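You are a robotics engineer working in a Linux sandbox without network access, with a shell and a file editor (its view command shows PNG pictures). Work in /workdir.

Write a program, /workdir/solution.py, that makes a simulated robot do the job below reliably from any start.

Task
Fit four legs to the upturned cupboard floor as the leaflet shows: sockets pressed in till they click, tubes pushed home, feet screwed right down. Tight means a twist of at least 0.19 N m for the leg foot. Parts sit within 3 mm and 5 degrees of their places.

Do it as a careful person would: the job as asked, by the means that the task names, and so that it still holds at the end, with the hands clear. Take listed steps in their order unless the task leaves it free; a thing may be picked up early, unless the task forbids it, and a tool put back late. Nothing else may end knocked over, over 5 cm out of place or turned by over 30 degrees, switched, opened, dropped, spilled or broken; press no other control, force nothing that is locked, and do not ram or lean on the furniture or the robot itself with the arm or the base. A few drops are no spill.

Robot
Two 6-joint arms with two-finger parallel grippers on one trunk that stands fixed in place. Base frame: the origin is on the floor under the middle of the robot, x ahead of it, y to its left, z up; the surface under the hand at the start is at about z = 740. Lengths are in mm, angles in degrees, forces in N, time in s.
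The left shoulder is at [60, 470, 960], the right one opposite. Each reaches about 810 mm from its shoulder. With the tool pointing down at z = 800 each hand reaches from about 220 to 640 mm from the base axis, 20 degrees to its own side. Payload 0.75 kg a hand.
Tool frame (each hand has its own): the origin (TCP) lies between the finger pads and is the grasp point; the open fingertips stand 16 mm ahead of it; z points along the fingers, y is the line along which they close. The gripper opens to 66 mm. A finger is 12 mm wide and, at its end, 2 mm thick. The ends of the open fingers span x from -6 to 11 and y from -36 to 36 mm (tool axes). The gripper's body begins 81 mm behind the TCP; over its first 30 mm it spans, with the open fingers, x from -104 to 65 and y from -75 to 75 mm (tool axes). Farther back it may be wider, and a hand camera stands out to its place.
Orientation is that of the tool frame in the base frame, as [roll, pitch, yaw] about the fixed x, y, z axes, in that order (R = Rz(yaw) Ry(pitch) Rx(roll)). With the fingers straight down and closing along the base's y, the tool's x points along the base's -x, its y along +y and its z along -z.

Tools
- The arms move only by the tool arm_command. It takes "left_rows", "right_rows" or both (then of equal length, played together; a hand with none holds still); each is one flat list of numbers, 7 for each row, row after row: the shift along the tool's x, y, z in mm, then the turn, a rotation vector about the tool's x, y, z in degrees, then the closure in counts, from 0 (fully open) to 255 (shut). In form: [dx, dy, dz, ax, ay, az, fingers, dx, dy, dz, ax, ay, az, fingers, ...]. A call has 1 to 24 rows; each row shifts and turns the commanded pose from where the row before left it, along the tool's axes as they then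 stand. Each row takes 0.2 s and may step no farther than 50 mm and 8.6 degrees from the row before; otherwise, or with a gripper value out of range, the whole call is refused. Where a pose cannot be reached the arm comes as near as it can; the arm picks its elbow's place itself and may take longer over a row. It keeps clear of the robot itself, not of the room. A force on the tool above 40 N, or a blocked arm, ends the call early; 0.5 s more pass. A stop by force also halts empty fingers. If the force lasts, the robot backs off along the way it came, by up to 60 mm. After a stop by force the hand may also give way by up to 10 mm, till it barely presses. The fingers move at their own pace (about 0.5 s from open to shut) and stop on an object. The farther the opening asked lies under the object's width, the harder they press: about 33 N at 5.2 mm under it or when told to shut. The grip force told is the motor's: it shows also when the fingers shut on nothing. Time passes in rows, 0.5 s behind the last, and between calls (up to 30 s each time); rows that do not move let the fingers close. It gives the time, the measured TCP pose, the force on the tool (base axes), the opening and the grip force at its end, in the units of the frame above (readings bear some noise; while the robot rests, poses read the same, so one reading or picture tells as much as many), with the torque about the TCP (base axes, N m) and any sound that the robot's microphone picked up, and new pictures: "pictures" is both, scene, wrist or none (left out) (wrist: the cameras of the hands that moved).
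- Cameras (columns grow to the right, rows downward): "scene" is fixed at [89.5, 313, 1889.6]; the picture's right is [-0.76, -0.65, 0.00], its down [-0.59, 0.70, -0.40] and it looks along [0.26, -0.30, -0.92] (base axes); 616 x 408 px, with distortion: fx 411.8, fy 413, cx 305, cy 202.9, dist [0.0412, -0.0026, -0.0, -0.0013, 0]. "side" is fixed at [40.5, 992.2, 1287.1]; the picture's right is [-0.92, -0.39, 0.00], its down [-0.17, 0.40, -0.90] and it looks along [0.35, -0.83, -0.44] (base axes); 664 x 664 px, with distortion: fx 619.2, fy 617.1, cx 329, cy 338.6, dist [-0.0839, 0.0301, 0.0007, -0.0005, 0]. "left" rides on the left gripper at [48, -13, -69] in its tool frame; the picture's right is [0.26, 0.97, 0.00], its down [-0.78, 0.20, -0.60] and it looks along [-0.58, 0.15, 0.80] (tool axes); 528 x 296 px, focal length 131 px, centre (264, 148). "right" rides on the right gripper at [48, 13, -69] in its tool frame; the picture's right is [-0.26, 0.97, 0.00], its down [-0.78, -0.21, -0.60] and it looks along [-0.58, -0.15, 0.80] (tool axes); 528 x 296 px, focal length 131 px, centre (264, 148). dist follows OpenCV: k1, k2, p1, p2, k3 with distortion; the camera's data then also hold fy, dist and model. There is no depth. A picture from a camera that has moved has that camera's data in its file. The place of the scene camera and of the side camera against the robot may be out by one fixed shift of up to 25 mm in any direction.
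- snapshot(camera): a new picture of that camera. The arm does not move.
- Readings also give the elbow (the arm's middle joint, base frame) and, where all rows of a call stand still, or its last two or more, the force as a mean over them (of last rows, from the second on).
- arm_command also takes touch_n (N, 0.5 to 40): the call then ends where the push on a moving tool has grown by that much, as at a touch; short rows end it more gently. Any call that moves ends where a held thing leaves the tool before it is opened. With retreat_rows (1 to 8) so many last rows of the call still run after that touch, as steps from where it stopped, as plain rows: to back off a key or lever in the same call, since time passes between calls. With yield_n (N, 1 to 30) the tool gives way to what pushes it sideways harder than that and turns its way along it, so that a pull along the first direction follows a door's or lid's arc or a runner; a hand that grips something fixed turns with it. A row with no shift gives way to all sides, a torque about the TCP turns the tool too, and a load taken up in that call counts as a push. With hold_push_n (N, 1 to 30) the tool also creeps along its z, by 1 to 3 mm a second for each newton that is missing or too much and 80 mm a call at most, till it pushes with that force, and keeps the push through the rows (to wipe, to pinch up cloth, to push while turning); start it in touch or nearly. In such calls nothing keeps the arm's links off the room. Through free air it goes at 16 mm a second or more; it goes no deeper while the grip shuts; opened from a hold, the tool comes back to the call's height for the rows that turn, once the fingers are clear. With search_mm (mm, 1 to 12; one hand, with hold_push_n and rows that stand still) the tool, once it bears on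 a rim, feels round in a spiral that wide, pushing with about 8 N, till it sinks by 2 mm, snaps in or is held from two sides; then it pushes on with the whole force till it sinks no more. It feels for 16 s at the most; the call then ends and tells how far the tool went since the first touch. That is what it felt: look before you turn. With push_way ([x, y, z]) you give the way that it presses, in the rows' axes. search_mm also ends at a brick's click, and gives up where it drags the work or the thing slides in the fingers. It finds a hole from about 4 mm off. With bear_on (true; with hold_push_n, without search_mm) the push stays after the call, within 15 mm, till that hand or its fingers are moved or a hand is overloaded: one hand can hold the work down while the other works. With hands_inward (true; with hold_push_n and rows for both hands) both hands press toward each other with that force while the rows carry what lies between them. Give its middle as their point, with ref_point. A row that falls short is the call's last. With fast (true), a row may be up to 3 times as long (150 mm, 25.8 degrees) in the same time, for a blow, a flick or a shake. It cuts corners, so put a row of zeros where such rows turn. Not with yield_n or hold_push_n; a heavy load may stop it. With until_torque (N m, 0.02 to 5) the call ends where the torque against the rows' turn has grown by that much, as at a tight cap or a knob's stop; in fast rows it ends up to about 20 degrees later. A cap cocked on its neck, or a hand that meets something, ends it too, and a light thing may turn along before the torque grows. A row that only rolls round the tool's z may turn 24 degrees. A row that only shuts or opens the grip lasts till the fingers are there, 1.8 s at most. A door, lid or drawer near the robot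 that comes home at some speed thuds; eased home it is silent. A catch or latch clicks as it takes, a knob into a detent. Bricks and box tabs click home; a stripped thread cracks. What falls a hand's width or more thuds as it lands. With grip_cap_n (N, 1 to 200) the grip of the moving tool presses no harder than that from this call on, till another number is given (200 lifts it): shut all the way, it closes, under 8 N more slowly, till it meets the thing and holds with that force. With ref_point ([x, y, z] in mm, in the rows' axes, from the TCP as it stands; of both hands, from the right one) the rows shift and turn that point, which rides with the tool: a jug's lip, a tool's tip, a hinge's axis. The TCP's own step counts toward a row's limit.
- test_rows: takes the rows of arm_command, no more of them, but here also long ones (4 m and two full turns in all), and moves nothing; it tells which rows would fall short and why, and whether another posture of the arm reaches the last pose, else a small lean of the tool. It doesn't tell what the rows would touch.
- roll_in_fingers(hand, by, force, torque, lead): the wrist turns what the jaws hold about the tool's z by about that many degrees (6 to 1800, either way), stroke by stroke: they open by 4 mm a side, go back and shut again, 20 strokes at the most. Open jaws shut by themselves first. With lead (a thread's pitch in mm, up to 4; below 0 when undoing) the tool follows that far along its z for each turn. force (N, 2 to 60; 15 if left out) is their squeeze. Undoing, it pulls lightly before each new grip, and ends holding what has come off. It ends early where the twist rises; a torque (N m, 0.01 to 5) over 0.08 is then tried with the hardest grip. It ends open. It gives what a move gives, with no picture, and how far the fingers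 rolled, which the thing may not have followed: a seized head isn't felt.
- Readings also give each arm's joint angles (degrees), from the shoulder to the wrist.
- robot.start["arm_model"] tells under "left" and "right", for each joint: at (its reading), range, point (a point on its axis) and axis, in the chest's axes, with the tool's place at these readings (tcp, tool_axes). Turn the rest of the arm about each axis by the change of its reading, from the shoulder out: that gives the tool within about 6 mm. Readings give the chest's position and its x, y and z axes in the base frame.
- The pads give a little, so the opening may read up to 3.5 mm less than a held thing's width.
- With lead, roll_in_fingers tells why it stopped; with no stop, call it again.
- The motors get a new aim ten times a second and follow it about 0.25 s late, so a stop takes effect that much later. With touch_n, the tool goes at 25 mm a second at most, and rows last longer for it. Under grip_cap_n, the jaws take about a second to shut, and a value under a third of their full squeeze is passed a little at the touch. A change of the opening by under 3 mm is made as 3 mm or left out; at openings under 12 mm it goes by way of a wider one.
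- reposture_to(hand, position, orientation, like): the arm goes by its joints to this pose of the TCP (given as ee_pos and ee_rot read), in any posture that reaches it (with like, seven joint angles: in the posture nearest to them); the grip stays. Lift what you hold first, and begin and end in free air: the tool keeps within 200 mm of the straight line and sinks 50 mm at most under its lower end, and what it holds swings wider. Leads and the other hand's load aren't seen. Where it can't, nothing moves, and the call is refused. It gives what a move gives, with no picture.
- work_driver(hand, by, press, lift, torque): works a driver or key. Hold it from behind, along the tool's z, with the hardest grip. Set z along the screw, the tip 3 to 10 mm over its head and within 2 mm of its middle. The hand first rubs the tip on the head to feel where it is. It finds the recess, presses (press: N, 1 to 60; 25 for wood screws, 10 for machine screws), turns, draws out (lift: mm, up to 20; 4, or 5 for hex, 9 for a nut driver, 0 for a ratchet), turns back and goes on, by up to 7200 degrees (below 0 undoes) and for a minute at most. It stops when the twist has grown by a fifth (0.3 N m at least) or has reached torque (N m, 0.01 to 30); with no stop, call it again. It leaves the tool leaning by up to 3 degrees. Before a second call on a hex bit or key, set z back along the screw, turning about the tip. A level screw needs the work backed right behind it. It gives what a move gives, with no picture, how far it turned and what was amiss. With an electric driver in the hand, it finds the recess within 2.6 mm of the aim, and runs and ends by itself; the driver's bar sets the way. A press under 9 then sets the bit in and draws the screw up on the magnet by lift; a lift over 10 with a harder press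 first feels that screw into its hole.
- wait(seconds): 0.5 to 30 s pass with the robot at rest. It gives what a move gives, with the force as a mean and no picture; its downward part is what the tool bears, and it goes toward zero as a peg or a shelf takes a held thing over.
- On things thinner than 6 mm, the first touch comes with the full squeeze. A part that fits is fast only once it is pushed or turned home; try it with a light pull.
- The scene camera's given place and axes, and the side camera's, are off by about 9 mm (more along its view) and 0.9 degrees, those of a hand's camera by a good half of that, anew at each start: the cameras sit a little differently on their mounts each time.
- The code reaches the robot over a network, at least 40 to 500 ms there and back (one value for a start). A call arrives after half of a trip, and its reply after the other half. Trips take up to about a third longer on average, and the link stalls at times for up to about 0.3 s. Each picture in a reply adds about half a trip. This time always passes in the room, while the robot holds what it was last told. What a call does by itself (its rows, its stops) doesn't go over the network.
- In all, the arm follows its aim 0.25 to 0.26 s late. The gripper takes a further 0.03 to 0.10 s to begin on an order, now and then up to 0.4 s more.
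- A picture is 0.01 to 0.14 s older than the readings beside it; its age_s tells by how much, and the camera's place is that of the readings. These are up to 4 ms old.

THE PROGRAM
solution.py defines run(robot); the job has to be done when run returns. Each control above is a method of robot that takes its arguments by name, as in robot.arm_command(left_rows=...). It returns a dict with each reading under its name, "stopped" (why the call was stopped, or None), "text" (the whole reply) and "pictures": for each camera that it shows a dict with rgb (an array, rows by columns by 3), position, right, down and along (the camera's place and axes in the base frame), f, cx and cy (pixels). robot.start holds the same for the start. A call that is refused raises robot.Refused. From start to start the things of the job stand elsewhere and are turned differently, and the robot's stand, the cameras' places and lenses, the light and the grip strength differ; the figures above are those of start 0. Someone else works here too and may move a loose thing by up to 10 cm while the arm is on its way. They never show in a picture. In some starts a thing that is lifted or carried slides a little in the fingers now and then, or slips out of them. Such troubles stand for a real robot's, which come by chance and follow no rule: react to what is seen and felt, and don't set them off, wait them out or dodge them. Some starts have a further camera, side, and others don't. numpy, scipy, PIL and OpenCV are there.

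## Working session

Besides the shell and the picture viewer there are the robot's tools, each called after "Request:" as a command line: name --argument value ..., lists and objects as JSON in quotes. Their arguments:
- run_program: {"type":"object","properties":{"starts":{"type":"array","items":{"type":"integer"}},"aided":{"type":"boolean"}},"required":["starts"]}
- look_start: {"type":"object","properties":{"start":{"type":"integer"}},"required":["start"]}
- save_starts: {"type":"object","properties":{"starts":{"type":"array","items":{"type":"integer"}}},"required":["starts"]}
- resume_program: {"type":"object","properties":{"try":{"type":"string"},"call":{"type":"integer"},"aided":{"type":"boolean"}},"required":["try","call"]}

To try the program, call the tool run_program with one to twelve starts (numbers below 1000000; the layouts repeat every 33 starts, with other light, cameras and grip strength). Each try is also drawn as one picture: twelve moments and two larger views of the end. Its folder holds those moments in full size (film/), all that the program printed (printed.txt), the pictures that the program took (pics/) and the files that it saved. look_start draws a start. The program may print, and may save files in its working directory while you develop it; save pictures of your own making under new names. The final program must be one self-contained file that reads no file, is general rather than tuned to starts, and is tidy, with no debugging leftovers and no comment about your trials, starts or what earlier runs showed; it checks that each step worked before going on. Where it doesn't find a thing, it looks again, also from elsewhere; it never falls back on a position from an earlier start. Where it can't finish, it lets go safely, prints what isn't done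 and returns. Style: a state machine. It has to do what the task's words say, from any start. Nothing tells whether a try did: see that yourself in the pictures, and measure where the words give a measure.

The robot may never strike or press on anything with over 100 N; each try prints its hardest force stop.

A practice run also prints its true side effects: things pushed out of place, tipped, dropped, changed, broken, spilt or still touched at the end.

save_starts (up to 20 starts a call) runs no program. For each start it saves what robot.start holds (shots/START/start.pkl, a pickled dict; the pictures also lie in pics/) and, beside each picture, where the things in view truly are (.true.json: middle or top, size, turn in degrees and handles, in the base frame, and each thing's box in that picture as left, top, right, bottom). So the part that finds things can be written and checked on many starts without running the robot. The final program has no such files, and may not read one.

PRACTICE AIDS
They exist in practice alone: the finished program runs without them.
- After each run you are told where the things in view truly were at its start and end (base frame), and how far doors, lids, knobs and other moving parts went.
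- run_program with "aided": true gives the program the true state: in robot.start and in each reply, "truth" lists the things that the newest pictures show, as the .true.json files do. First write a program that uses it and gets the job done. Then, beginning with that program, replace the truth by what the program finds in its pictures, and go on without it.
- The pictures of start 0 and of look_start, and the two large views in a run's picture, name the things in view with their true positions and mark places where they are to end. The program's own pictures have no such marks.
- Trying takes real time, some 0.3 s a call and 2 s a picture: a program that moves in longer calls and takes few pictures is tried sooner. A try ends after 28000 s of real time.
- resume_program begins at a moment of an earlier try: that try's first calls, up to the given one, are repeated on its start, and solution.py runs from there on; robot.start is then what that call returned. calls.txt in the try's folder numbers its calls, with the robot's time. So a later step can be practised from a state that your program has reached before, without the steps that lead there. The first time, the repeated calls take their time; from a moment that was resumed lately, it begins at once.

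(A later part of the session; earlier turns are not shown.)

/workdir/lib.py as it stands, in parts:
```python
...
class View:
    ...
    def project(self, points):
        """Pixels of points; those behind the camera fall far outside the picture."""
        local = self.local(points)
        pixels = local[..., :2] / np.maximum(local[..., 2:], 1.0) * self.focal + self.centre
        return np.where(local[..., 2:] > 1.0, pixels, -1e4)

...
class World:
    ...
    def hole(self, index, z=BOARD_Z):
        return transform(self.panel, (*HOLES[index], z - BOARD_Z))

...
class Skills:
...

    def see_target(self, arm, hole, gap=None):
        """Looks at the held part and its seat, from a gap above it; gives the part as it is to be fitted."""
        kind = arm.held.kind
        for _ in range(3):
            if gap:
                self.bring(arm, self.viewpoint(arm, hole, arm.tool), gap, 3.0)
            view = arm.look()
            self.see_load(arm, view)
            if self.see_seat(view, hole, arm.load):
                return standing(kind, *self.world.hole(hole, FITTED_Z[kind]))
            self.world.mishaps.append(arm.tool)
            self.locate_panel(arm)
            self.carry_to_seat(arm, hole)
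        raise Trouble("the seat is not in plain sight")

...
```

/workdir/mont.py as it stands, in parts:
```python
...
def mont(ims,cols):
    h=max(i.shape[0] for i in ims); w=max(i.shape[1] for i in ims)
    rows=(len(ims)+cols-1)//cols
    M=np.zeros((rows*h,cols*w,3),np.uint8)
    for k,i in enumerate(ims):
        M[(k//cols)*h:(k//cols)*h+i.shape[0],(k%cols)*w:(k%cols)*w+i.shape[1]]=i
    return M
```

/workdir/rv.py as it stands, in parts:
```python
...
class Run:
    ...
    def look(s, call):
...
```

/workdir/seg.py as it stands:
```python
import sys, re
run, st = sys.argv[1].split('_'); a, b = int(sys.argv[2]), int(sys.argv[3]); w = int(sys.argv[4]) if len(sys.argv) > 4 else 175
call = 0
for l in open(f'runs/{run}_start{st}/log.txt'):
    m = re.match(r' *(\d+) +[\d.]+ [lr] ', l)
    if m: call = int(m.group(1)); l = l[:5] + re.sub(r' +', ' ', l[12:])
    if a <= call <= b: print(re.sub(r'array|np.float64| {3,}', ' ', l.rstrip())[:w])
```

Request:
run_program --starts '[0,8,9,18,28,19]' --aided true

```text
start 0: the program ran to its end; ended at 2399 s after 1343 calls; force stops 1, the hardest at 40 N; side effects: none; picture: runs/033_start0/film.png
truly, at the start (base frame, mm): leg tube middle [370.0, -288.0, 800.0], turned -32.0 degrees; leg tube middle [438.0, -185.0, 800.0], turned 93.0 degrees; leg tube middle [513.0, -230.0, 800.0], turned -90.0 degrees; leg tube middle [687.0, -216.0, 800.0], turned 116.0 degrees; leg socket middle [337.0, 345.0, 763.0], turned -90.0 degrees; leg foot middle [551.0, 469.0, 760.0], turned -7.0 degrees; leg socket middle [425.0, 345.0, 763.0], turned -90.0 degrees; leg foot middle [520.0, 565.0, 760.0], turned -49.0 degrees; leg socket middle [513.0, 345.0, 763.0], turned -90.0 degrees; leg foot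 middle [315.0, -378.0, 760.0], turned 99.0 degrees; leg socket middle [758.0, 349.0, 760.0], turned 98.0 degrees; leg foot middle [531.0, -339.0, 760.0], turned -80.0 degrees; cupboard floor panel middle [460.0, 59.0, 758.0], turned -90.0 degrees
truly, at the end (base frame, mm): leg tube middle [374.0, -76.0, 823.0], turned 113.0 degrees; leg tube middle [544.0, -76.0, 823.0], turned 10.0 degrees; leg tube middle [543.0, 214.0, 823.0], turned 170.0 degrees; leg tube middle [373.0, 213.0, 823.0], turned -81.0 degrees; leg socket middle [374.0, 213.0, 765.0], turned -142.0 degrees; leg foot middle [373.0, 213.0, 878.0], turned 84.0 degrees; leg socket middle [544.0, 214.0, 765.0], turned 148.0 degrees; leg foot middle [543.0, 214.0, 878.0], turned 123.0 degrees; leg socket middle [545.0, -76.0, 765.0], turned -61.0 degrees; leg foot middle [374.0, -76.0, 878.0], turned -102.0 degrees; leg socket middle [375.0, -77.0, 765.0], turned 147.0 degrees; leg foot middle [544.0, -76.0, 878.0], turned -135.0 degrees
t1231 #686 SCREW: the fingers did not close on the foot as they should
t1325 #739 SCREW: stopped in row 4 (right hand): the force on the tool passed its limit at 40 N (the reading
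t1529 #857 SCREW: the fingers did not get down around the foot
Not sure: the foot of leg 3 may not be tight
end t2398 calls 1343 legs [3, 3, 3, 3]

start 8: the program ran to its end; ended at 1120 s after 655 calls; force stops 0; side effects: leg socket1 is still touched; picture: runs/033_start8/film.png
truly, at the start (base frame, mm): leg tube middle [287.0, -193.0, 800.0], turned 151.0 degrees; leg tube middle [348.0, -277.0, 800.0], turned 66.0 degrees; leg tube middle [520.0, -389.0, 800.0], turned -134.0 degrees; leg tube middle [627.0, -430.0, 800.0], turned 98.0 degrees; leg socket middle [329.0, 294.0, 761.0], turned 34.0 degrees; leg foot middle [344.0, 412.0, 760.0], turned -101.0 degrees; leg socket middle [425.0, 245.0, 763.0], turned -90.0 degrees; leg foot middle [636.0, 139.0, 760.0], turned -94.0 degrees; leg socket middle [513.0, 245.0, 763.0], turned -90.0 degrees; leg foot middle [361.0, -439.0, 760.0], turned 89.0 degrees; leg socket middle [722.0, 293.0, 760.0], turned -113.0 degrees; leg foot middle [693.0, -320.0, 760.0], turned 101.0 degrees; cupboard floor panel middle [460.0, -41.0, 758.0], turned -90.0 degrees
truly, at the end (base frame, mm): leg tube middle [383.0, -582.0, 800.0], turned 73.0 degrees; leg tube middle [464.0, -502.0, 800.0], turned 32.0 degrees; leg tube middle [520.0, -389.0, 800.0], turned -134.0 degrees; leg tube middle [627.0, -430.0, 800.0], turned 98.0 degrees; leg socket middle [354.0, -186.0, 800.0], turned 130.0 degrees; leg foot middle [344.0, 412.0, 760.0], turned -101.0 degrees; leg socket middle [322.0, 117.0, 766.0], turned -135.0 degrees; leg foot middle [636.0, 139.0, 760.0], turned -94.0 degrees; leg socket middle [492.0, 117.0, 766.0], turned 166.0 degrees; leg foot middle [361.0, -439.0, 760.0],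 turned 89.0 degrees; leg socket middle [722.0, 293.0, 760.0], turned -113.0 degrees; leg foot middle [693.0, -320.0, 760.0], turned 101.0 degrees; cupboard floor panel middle [406.0, -39.0, 758.0], turned -90.0 degrees
t610 #344 FIT: the seat is not in plain sight
t679 #389 FIT: the seat is not in plain sight
t751 #433 FIT: the seat is not in plain sight
t822 #480 FIT: the seat is not in plain sight
t926 #541 FIT: the seat is not in plain sight
t1016 #594 FIT: the seat is not in plain sight
t1120 #655 FIT: the seat is not in plain sight
end t1120 calls 655 legs [1, 0, 1, 0]

start 9: the program ran to its end; ended at 2655 s after 1329 calls; force stops 1, the hardest at 40 N; side effects: none; picture: runs/033_start9/film.png
truly, at the start (base frame, mm): leg tube middle [343.0, -243.0, 800.0], turned 2.0 degrees; leg tube middle [475.0, -280.0, 800.0], turned -90.0 degrees; leg tube middle [574.0, -326.0, 800.0], turned 120.0 degrees; leg tube middle [758.0, -352.0, 800.0], turned 82.0 degrees; leg socket middle [388.0, 356.0, 760.0], turned -126.0 degrees; leg foot middle [391.0, 468.0, 760.0], turned -100.0 degrees; leg socket middle [511.0, 345.0, 761.0], turned -99.0 degrees; leg foot middle [549.0, 479.0, 760.0], turned 153.0 degrees; leg socket middle [607.0, 349.0, 760.0], turned 132.0 degrees; leg foot middle [398.0, -454.0, 760.0], turned 80.0 degrees; leg socket middle [721.0, 309.0, 760.0], turned 45.0 degrees; leg foot middle [618.0, -427.0, 760.0], turned 31.0 degrees; cupboard floor panel middle [510.0, 9.0, 758.0], turned -90.0 degrees
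truly, at the end (base frame, mm): leg tube middle [419.0, -122.0, 823.0], turned 131.0 degrees; leg tube middle [588.0, -127.0, 823.0], turned 174.0 degrees; leg tube middle [597.0, 163.0, 823.0], turned -159.0 degrees; leg tube middle [427.0, 168.0, 823.0], turned -165.0 degrees; leg socket middle [428.0, 168.0, 765.0], turned -146.0 degrees; leg foot middle [427.0, 168.0, 878.0], turned -61.0 degrees; leg socket middle [589.0, -127.0, 765.0], turned 135.0 degrees; leg foot middle [597.0, 163.0, 878.0], turned 151.0 degrees; leg socket middle [598.0, 163.0, 765.0], turned -84.0 degrees; leg foot middle [419.0, -122.0, 878.0], turned -90.0 degrees; leg socket middle [419.0, -122.0, 765.0], turned 39.0 degrees; leg foot middle [588.0, -127.0, 878.0], turned -20.0 degrees
t262 #121 SLIDE: the fingers did not get down behind the panel
t1960 #975 SCREW: stopped in row 4 (right hand): the force on the tool passed its limit at 40 N (the reading
end t2654 calls 1329 legs [3, 3, 3, 3]

start 18: the program ran to its end; ended at 2130 s after 1187 calls; force stops 0; side effects: none; picture: runs/033_start18/film.png
truly, at the start (base frame, mm): leg tube middle [287.0, -280.0, 800.0], turned -90.0 degrees; leg tube middle [375.0, -280.0, 800.0], turned -90.0 degrees; leg tube middle [463.0, -280.0, 800.0], turned -90.0 degrees; leg tube middle [622.0, -234.0, 800.0], turned 29.0 degrees; leg socket middle [287.0, 295.0, 763.0], turned -90.0 degrees; leg foot middle [303.0, 451.0, 760.0], turned 19.0 degrees; leg socket middle [375.0, 295.0, 763.0], turned -90.0 degrees; leg foot middle [549.0, 420.0, 760.0], turned -90.0 degrees; leg socket middle [460.0, 435.0, 760.0], turned 79.0 degrees; leg foot middle [633.0, -330.0, 760.0], turned -92.0 degrees; leg socket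 middle [594.0, 342.0, 761.0], turned -38.0 degrees; leg foot middle [336.0, -364.0, 760.0], turned -118.0 degrees; cupboard floor panel middle [410.0, 9.0, 758.0], turned -90.0 degrees; leaflet middle [729.0, 39.0, 873.0], turned -99.0 degrees
truly, at the end (base frame, mm): leg tube middle [301.0, 168.0, 823.0], turned 30.0 degrees; leg tube middle [299.0, -122.0, 823.0], turned 33.0 degrees; leg tube middle [469.0, -123.0, 823.0], turned 132.0 degrees; leg tube middle [471.0, 167.0, 823.0], turned 7.0 degrees; leg socket middle [301.0, 168.0, 765.0], turned -106.0 degrees; leg foot middle [301.0, 168.0, 878.0], turned 80.0 degrees; leg socket middle [298.0, -122.0, 765.0], turned -85.0 degrees; leg foot middle [471.0, 167.0, 878.0], turned 172.0 degrees; leg socket middle [471.0, 167.0, 765.0], turned -59.0 degrees; leg foot middle [469.0, -123.0, 878.0], turned 161.0 degrees; leg socket middle [468.0, -123.0, 765.0], turned -3.0 degrees; leg foot middle [299.0, -122.0, 878.0], turned 36.0 degrees
t1904 #1067 SCREW: the fingers did not get down around the foot
end t2129 calls 1187 legs [3, 3, 3, 3]

start 28: the program ran to its end; ended at 894 s after 558 calls; force stops 0; side effects: none; picture: runs/033_start28/film.png
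truly, at the start (base frame, mm): leg tube middle [307.0, -409.0, 800.0], turned 170.0 degrees; leg tube middle [397.0, -359.0, 800.0], turned 72.0 degrees; leg tube middle [463.0, -280.0, 800.0], turned -90.0 degrees; leg tube middle [573.0, -129.0, 800.0], turned -5.0 degrees; leg socket middle [287.0, 295.0, 763.0], turned -90.0 degrees; leg foot middle [469.0, 459.0, 760.0], turned 133.0 degrees; leg socket middle [375.0, 295.0, 763.0], turned -90.0 degrees; leg foot middle [333.0, 397.0, 760.0], turned 145.0 degrees; leg socket middle [463.0, 295.0, 763.0], turned -90.0 degrees; leg foot middle [611.0, -372.0, 760.0], turned 105.0 degrees; leg socket middle [619.0, 315.0, 760.0], turned -120.0 degrees; leg foot middle [507.0, -377.0, 760.0], turned 149.0 degrees; cupboard floor panel middle [410.0, 9.0, 758.0], turned -90.0 degrees
truly, at the end (base frame, mm): leg tube middle [325.0, 165.0, 823.0], turned -131.0 degrees; leg tube middle [325.0, -125.0, 823.0], turned 116.0 degrees; leg tube middle [495.0, -125.0, 823.0], turned 15.0 degrees; leg tube middle [605.0, -142.0, 757.0], turned 97.0 degrees; leg socket middle [325.0, -125.0, 765.0], turned -135.0 degrees; leg foot middle [469.0, 459.0, 760.0], turned 133.0 degrees; leg socket middle [325.0, 165.0, 765.0], turned -105.0 degrees; leg foot middle [333.0, 397.0, 760.0], turned 145.0 degrees; leg socket middle [495.0, 165.0, 766.0], turned 134.0 degrees; leg foot middle [611.0, -372.0, 760.0], turned 105.0 degrees; leg socket middle [495.0, -125.0, 766.0], turned 179.0 degrees; leg foot middle [507.0, -377.0, 760.0], turned 149.0 degrees; cupboard floor panel middle [410.0, 9.0, 758.0], turned -90.0 degrees; leaflet middle [748.0, -20.0, 873.0], turned -81.0 degrees
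t394 #229 PICK: the fingers did not get down around the socket
t811 #495 CHOOSE: no tube can be reached
t825 #506 CHOOSE: no tube can be reached
t838 #517 CHOOSE: no tube can be reached
t866 #536 CHOOSE: no tube can be reached
t880 #547 CHOOSE: no tube can be reached
t894 #558 CHOOSE: no tube can be reached
end t894 calls 558 legs [2, 2, 1, 2]

start 19: the program ran to its end; ended at 2152 s after 1187 calls; force stops 0; side effects: none; picture: runs/033_start19/film.png
truly, at the start (base frame, mm): leg tube middle [337.0, -180.0, 800.0], turned -90.0 degrees; leg tube middle [447.0, -280.0, 800.0], turned 72.0 degrees; leg tube middle [584.0, -278.0, 800.0], turned 173.0 degrees; leg tube middle [716.0, -198.0, 800.0], turned 120.0 degrees; leg socket middle [337.0, 395.0, 763.0], turned -90.0 degrees; leg foot middle [396.0, 488.0, 760.0], turned 169.0 degrees; leg socket middle [425.0, 395.0, 763.0], turned -90.0 degrees; leg foot middle [409.0, 610.0, 760.0], turned 62.0 degrees; leg socket middle [513.0, 395.0, 763.0], turned -90.0 degrees; leg foot middle [337.0, -265.0, 760.0], turned 105.0 degrees; leg socket middle [663.0, 257.0, 760.0], turned 84.0 degrees; leg foot middle [374.0, -388.0, 760.0], turned -141.0 degrees; cupboard floor panel middle [460.0, 109.0, 758.0], turned -90.0 degrees
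truly, at the end (base frame, mm): leg tube middle [360.0, -34.0, 823.0], turned 39.0 degrees; leg tube middle [530.0, -48.0, 823.0], turned -82.0 degrees; leg tube middle [554.0, 241.0, 823.0], turned -102.0 degrees; leg tube middle [384.0, 255.0, 823.0], turned -94.0 degrees; leg socket middle [361.0, -34.0, 765.0], turned -66.0 degrees; leg foot middle [554.0, 241.0, 878.0], turned 168.0 degrees; leg socket middle [554.0, 241.0, 765.0], turned 144.0 degrees; leg foot middle [384.0, 255.0, 878.0], turned 135.0 degrees; leg socket middle [384.0, 255.0, 765.0], turned -125.0 degrees; leg foot middle [360.0, -34.0, 878.0], turned -97.0 degrees; leg socket middle [530.0, -48.0, 765.0], turned 110.0 degrees; leg foot middle [530.0, -48.0, 878.0], turned 97.0 degrees
t1993 #1104 SCREW: the fingers did not get down around the foot
end t2151 calls 1187 legs [3, 3, 3, 3]
```

```bash
cd /workdir && python3 fs.py 033; python3 thr.py 033 | cut -c1-230; python3 seg.py 033_8 325 344 150 | grep -v 'look<'
```

```text
033_start0 s0l:3(0.3/0.6) s2l:2(0.0/-758.0) s3r:2s(-0.1/-758.0) s1r:2(-1.1/-758.0) t3r:2(-2.0/-758.0) t1r:2(-2.4/-758.0) t2l:2(-0.8/-758.0) t0l:2(-1.1/-758.0) f3r:2(-3.1/-758.0) f2l:3s(-1.6/-758.0) f1r:2(-2.0/-758.0) f0l:2(-0.6/-758.0)
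033_start18 s2l:2(-0.8/-758.0) s0l:2(-2.3/-758.0) s1r:4(-2.1/0.1) s3r:3(-0.5/-0.6) t1r:2(-2.0/-758.0) t3r:2(-1.4/-758.0) t0l:2(-2.1/-758.0) t2l:2s(-1.5/-758.0) f1r:2(-2.2/-758.0) f2l:2(-1.6/-758.0) f0l:2(-2.4/-758.0) f3r:2(-0.6/-758.0)
033_start19 s2l:2(-0.1/-758.0) s0l:2(-1.9/-758.0) s1l:2(-0.3/-758.0) s3r:2(-0.2/-758.0) t1r:2(-4.7/-758.0) t3r:2(-3.3/-758.0) t2l:2s(-2.4/-758.0) t0l:2(-3.2/-758.0) f2l:2(-1.4/-758.0) f1r:2(-3.4/-758.0) f0l:2(-3.3/-758.0) f3r:2(-2.7/-758.0)
033_start28 s2l:3(0.4/1.0) s0l:2(0.2/-758.0) s1r:2(-0.9/-758.0) s3r:2(-0.1/-758.0) t3r:2(-3.5/-758.0) t1r:2(-3.5/-758.0) t0l:2(-1.6/-758.0)
033_start8 s2l:3s(0.7/-758.0) s0l:2(-0.8/-758.0) s1r!:3(0.0/-0.8) s1r!:3(0.0/-0.4) s1r!:3(0.0/-0.7) s1r!:3(0.0/-0.8) s1r!:6(0.0/-0.6) s1r!:5(0.0/-0.5)
033_start9 s0l:2(-0.5/-758.0) s2l:4s(-0.5/-0.1) s3r:4ss(-1.0/-758.0) s1r:3(-0.1/0.7) t1r:2(-1.9/-758.0) t3r:2(-3.0/-758.0) t2l:2s(-3.0/-758.0) t0l:2(-2.7/-758.0) f2l:2(0.2/-758.0) f3r:2(-1.1/-758.0) f0l:2(-1.9/-758.0) f1r:2(-1.7/-758.0)
runs/033_start0/log.txt
   r 890.0/0 [14] 886.5/51 [16] 883.5/101 [17] 879.5/151 ! 879.5/151 [17] 878.5/24 ! 878.5/24 [18] 878.5/23 [34] T
   l 889.5/0 ! 889.5/0 [12] 886.5/55 [15] 883.5/105 [12] 879.5/155 [14] 878.5/24 [34] F 878.5/16 [16] 878.5/16 [34] F 878.5/14 [17] 878.5/14 [31] F
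   r 889.5/0 [13] 886.5/49 [14] 883.5/102 [10] 879.5/155 [16] 878.5/23 [33] T
   l 890.0/0 [11] 886.5/52 [11] 883.5/104 [8] 879.5/154 [15] 878.5/24 [35] T
runs/033_start18/log.txt
   r 889.5/0 [14] 886.5/51 [15] 883.5/102 [12] 879.5/154 [17] 878.5/23 [33] T
   l 890.0/0 [14] 886.5/52 [15] 883.5/105 [9] 879.5/157 [14] 878.5/24 [32] F 878.5/17 [16] 878.5/17 [32] T
   l 890.0/0 [10] 886.5/55 [12] 883.5/106 [11] 879.5/156 [14] 878.5/22 [32] T
   r 890.0/0 ! 890.0/0 [14] 886.5/50 [14] 883.5/98 [14] 879.5/148 [20] 878.5/22 [32] T
runs/033_start19/log.txt
   l 890.0/0 [13] 886.5/53 [14] 883.5/104 [11] 879.5/155 [16] 878.5/22 [31] T
   r 890.0/0 [14] 886.5/50 [11] 883.5/102 [14] 879.5/153 [16] 878.5/23 [33] T
   l 889.5/0 [7] 886.5/54 [11] 883.5/104 [7] 879.5/161 [15] 878.5/25 [31] T
   r 889.5/0 [16] 886.5/51 [15] 883.5/100 [14] 879.5/151 [17] 878.5/24 ! 878.5/24 [17] 878.5/23 [32] T
runs/033_start28/log.txt
runs/033_start8/log.txt
runs/033_start9/log.txt
   l 890.0/0 [16] 886.5/52 [16] 883.5/103 [15] 879.5/156 [15] 878.5/24 [32] T
   r 889.5/0 [16] 886.5/51 [14] 883.5/102 [15] 879.5/152 [15] 878.5/19 ! 878.5/19 [17] 878.5/19 [34] T
   l 890.0/0 [12] 886.5/53 [13] 883.5/104 [10] 879.5/157 [15] 878.5/23 [31] T
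   r 890.0/0 [14] 886.5/50 [14] 883.5/102 [12] 879.5/153 [14] 878.5/22 [31] T
 325 r trim<advance_to P 385.8 -62.9 812.6 z 0.4 0.3 q6 -7 F -1.3 -3.0 1.8 M 0.00 e [ 0.2 -0.6 -0.6 0.2 0.1 -0.0] g 59.8
 326 r advance<advance_to P 387.3 -60.9 807.1 z 0.8 0.8 q6 -7 F -0.8 -1.2 2.5 M 0.08 e [ 0.1 -0.4 -0.4 0.2 -0.1 -0.1] g 59.8
 327 r trim<advance_to P 384.0 -62.8 805.7 z -0.1 0.3 q6 -7 F -1.3 -2.1 2.1 M 0.00 e [ 0.1 -0.5 -0.5 0.1 0.3 -0.1] g 59.8
 328 r advance<advance_to P 384.8 -61.9 800.8 z 0.0 0.5 q6 -7 F 1.6 0.9 2.6 M 0.04 e [ 0.1 -0.5 -0.4 0.0 0.2 -0.1] g 59.8
 329 r advance<advance_to P 385.0 -61.6 797.5 z 0.0 0.5 q6 -7 F 0.4 0.3 1.8 M 0.03 e [ 0.1 -0.5 -0.3 0.0 0.0 -0.1] g 59.8
 330 r rest<shut P 384.7 -61.3 797.2 z 0.1 0.6 q6 -7 F 2.9 3.2 5.8 M 0.07 e [ 0.1 -0.5 -0.4 0.0 0.2 -0.1] g 39.1
 331 r advance<pick P 383.4 -61.7 822.7 z -0.5 0.1 q6 -7 F 0.3 0.4 -5.8 M -0.01 e [ 0.1 -2.3 -1.1 -0.1 0.2 -0.0] g 39.1
=== FIT call 331 t 587
 332 r travel<go P 344.1 -144.4 814.7 z 0.4 1.2 q6 -9 F 5.3 7.1 -2.9 M -0.05 e [-0.1 -2.2 0.2 -0.1 -0.1 0.1] g 39.1
 TRUE sock(348,-146,796.0 t1 y174) pane(406,-39,758.0 t0 y-90)
 see_load 0.0s ( ([ 1.9,  0.4, 19.5]),  ([-0.9, -0.1]), 'sock(342.7,-145.8,795.4 t0.5)', 'share 1.00')
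 see_seat 0.1s (False,  ([ 315.5, -173.9]), (52, 0.54))
 334 r travel<go P 370.5 -31.7 986.7 z -0.2 -0.1 q6 1 F -9.4 -13.3 -4.4 M 0.08 e [ 0.2 -0.2 -1.8 -0.1 0.6 0.3] g 39.1
 TRUE sock(374,-34,968.5 t0 y170) pane(406,-39,758.0 t0 y-90)
 see_panel 0.2s ( ([401.3, -28.5, 757.1]),  ([ 0.1,  0.1, -0.1]))
 336 r travel<go P 355.6 -163.5 815.4 z 0.4 -0.1 q6 19 F 7.5 7.5 -4.3 M 0.05 e [-0.1 -1.9 -0.1 0.0 0.1 0.3] g 39.1
 TRUE sock(359,-164,796.5 t0 y145) pane(406,-39,758.0 t0 y-90)
 see_load 0.0s ( ([ 2.0,  0.4, 19.6]),  ([-0.5, -0.1]), 'sock(353.9,-164.2,796.0 t0.3)', 'share 1.00')
 see_seat 0.1s (False,  ([ 316.0, -173.3]), (52, 0.54))
 338 r travel<go P 370.6 -31.2 985.5 z -0.3 -0.1 q6 2 F -6.9 -11.3 -3.6 M -0.09 e [ 0.2 -0.0 -2.4 -0.2 1.0 -0.5] g 39.1
 TRUE sock(375,-33,967.0 t0 y169) pane(406,-39,758.0 t0 y-90)
 see_panel 0.1s ( ([400.6, -28.7, 757.2]),  ([ 0.0,  0.0, -0.1]))
 340 r travel<go P 325.9 -132.0 815.2 z -0.4 -0.3 q6 -36 F 5.5 8.6 -4.0 M -0.05 e [-0.3 -2.2 0.5 0.1 -0.4 -0.4] g 39.1
 TRUE sock(331,-134,797.0 t1 y-156) pane(406,-39,758.0 t0 y-90)
 see_load 0.0s ( ([ 1.9,  0.4, 19.6]),  ([-0.4, -0.1]), 'sock(325.2,-134.2,795.7 t0.9)', 'share 1.00')
 see_seat 0.1s (False,  ([ 315.4, -173.6]), (48, 0.5))
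 342 r travel<go P 370.9 -32.0 987.1 z 0.0 -0.2 q6 1 F -8.7 -13.6 -5.5 M 0.10 e [ 0.2 -0.0 -2.0 0.1 0.8 0.2] g 39.1
 TRUE sock(375,-34,968.5 t0 y170) pane(406,-39,758.0 t0 y-90)
 see_panel 0.2s ( ([400.3, -28.6, 757.2]),  ([ 0.0, -0.0, -0.0]))
 344 r travel<go P 342.4 -145.0 814.4 z -0.3 -0.5 q6 -8 F 5.0 7.6 -3.0 M -0.10 e [-0.3 -1.9 -0.3 0.1 0.0 -0.4] g 39.1
!!! TROUBLE the seat is not in plain sight
=== RECOVER call 344 t 610
```

```bash
cd /workdir && cat > t22.py <<'EOF'
from rv import *
ims = []
for name, calls in (('033_start8', (333, 337, 341)), ('033_start0', ()), ('033_start18', ()), ('033_start28', ())):
    run = Run(name)
    calls = calls or [l['call'] for l in run.looks if l['tag'] == 'see_target' and l['held'][0] == 'socket'][:7:3]
    for c in calls:
        job, arm, v = run.look(c); w = job.world; p = v.project(w.hole(job.hole)[None])[0].round().astype(int)
        im = np.clip(v.rgb[..., ::-1], 0, 255).astype(np.uint8); im = cv2.copyMakeBorder(im, 40, 40, 40, 40, 0)[p[1]:p[1] + 80, p[0]:p[0] + 80]
        im = cv2.resize(im, None, fx=3, fy=3, interpolation=cv2.INTER_CUBIC); cv2.putText(im, '%s %d' % (name[9:], c), (5, 15), 0, .5, (0, 0, 255), 1); ims.append(im)
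cv2.imwrite('v/a.png', mont(ims, 4))
EOF
python3 t22.py
```

```text
(no output)
```

```bash
cd /workdir; ls; wc -l src/*; cat build.sh; cat d1.py
```

```text
aj.py
an1.py
an2.py
an3.py
build.sh
cal0.pkl
cal24.pkl
calfits.pkl
d1.py
d2.py
d3.py
d4.py
e1.py
ed.py
ex1.py
ex2.py
ex_core.py
fs.py
geo.py
kin.py
lay.py
leaf.py
lib.py
maps.pkl
mont.py
pics
pm.py
runs
rv.py
s2.py
s3.py
s4.py
s5.py
seg.py
shots
show.py
sim.py
solution.py
src
st1.py
start0
t1.py
t10.py
t11.py
t12.py
t13.py
t14.py
t15.py
t16.py
t17.py
t18.py
t19.py
t2.py
t20.py
t21.py
t22.py
t3.py
t4.py
t5.py
t6.py
t7.py
t8.py
t9.py
tb.py
thr.py
tr.py
v
ws24.pkl
   125 src/a_geometry.py
    59 src/b_kinematics.py
   295 src/c_view.py
   219 src/d_parts.py
    77 src/e_calibration.py
   268 src/f_survey.py
   271 src/g_arm.py
   374 src/h_planning.py
   432 src/i_skills.py
   220 src/j_job.py
    98 src/z_debug.py
  2438 total
#!/bin/bash
# build.sh lib  -> lib.py (all modules) ; build.sh dev FILE -> solution.py with hooks ; build.sh final
cd /workdir
cat src/[a-y]_*.py > lib.py
if [ "$1" = dev ]; then cat lib.py src/z_debug.py $2 > solution.py; fi
if [ "$1" = final ]; then cp lib.py solution.py; fi
DEV.most = 6
```

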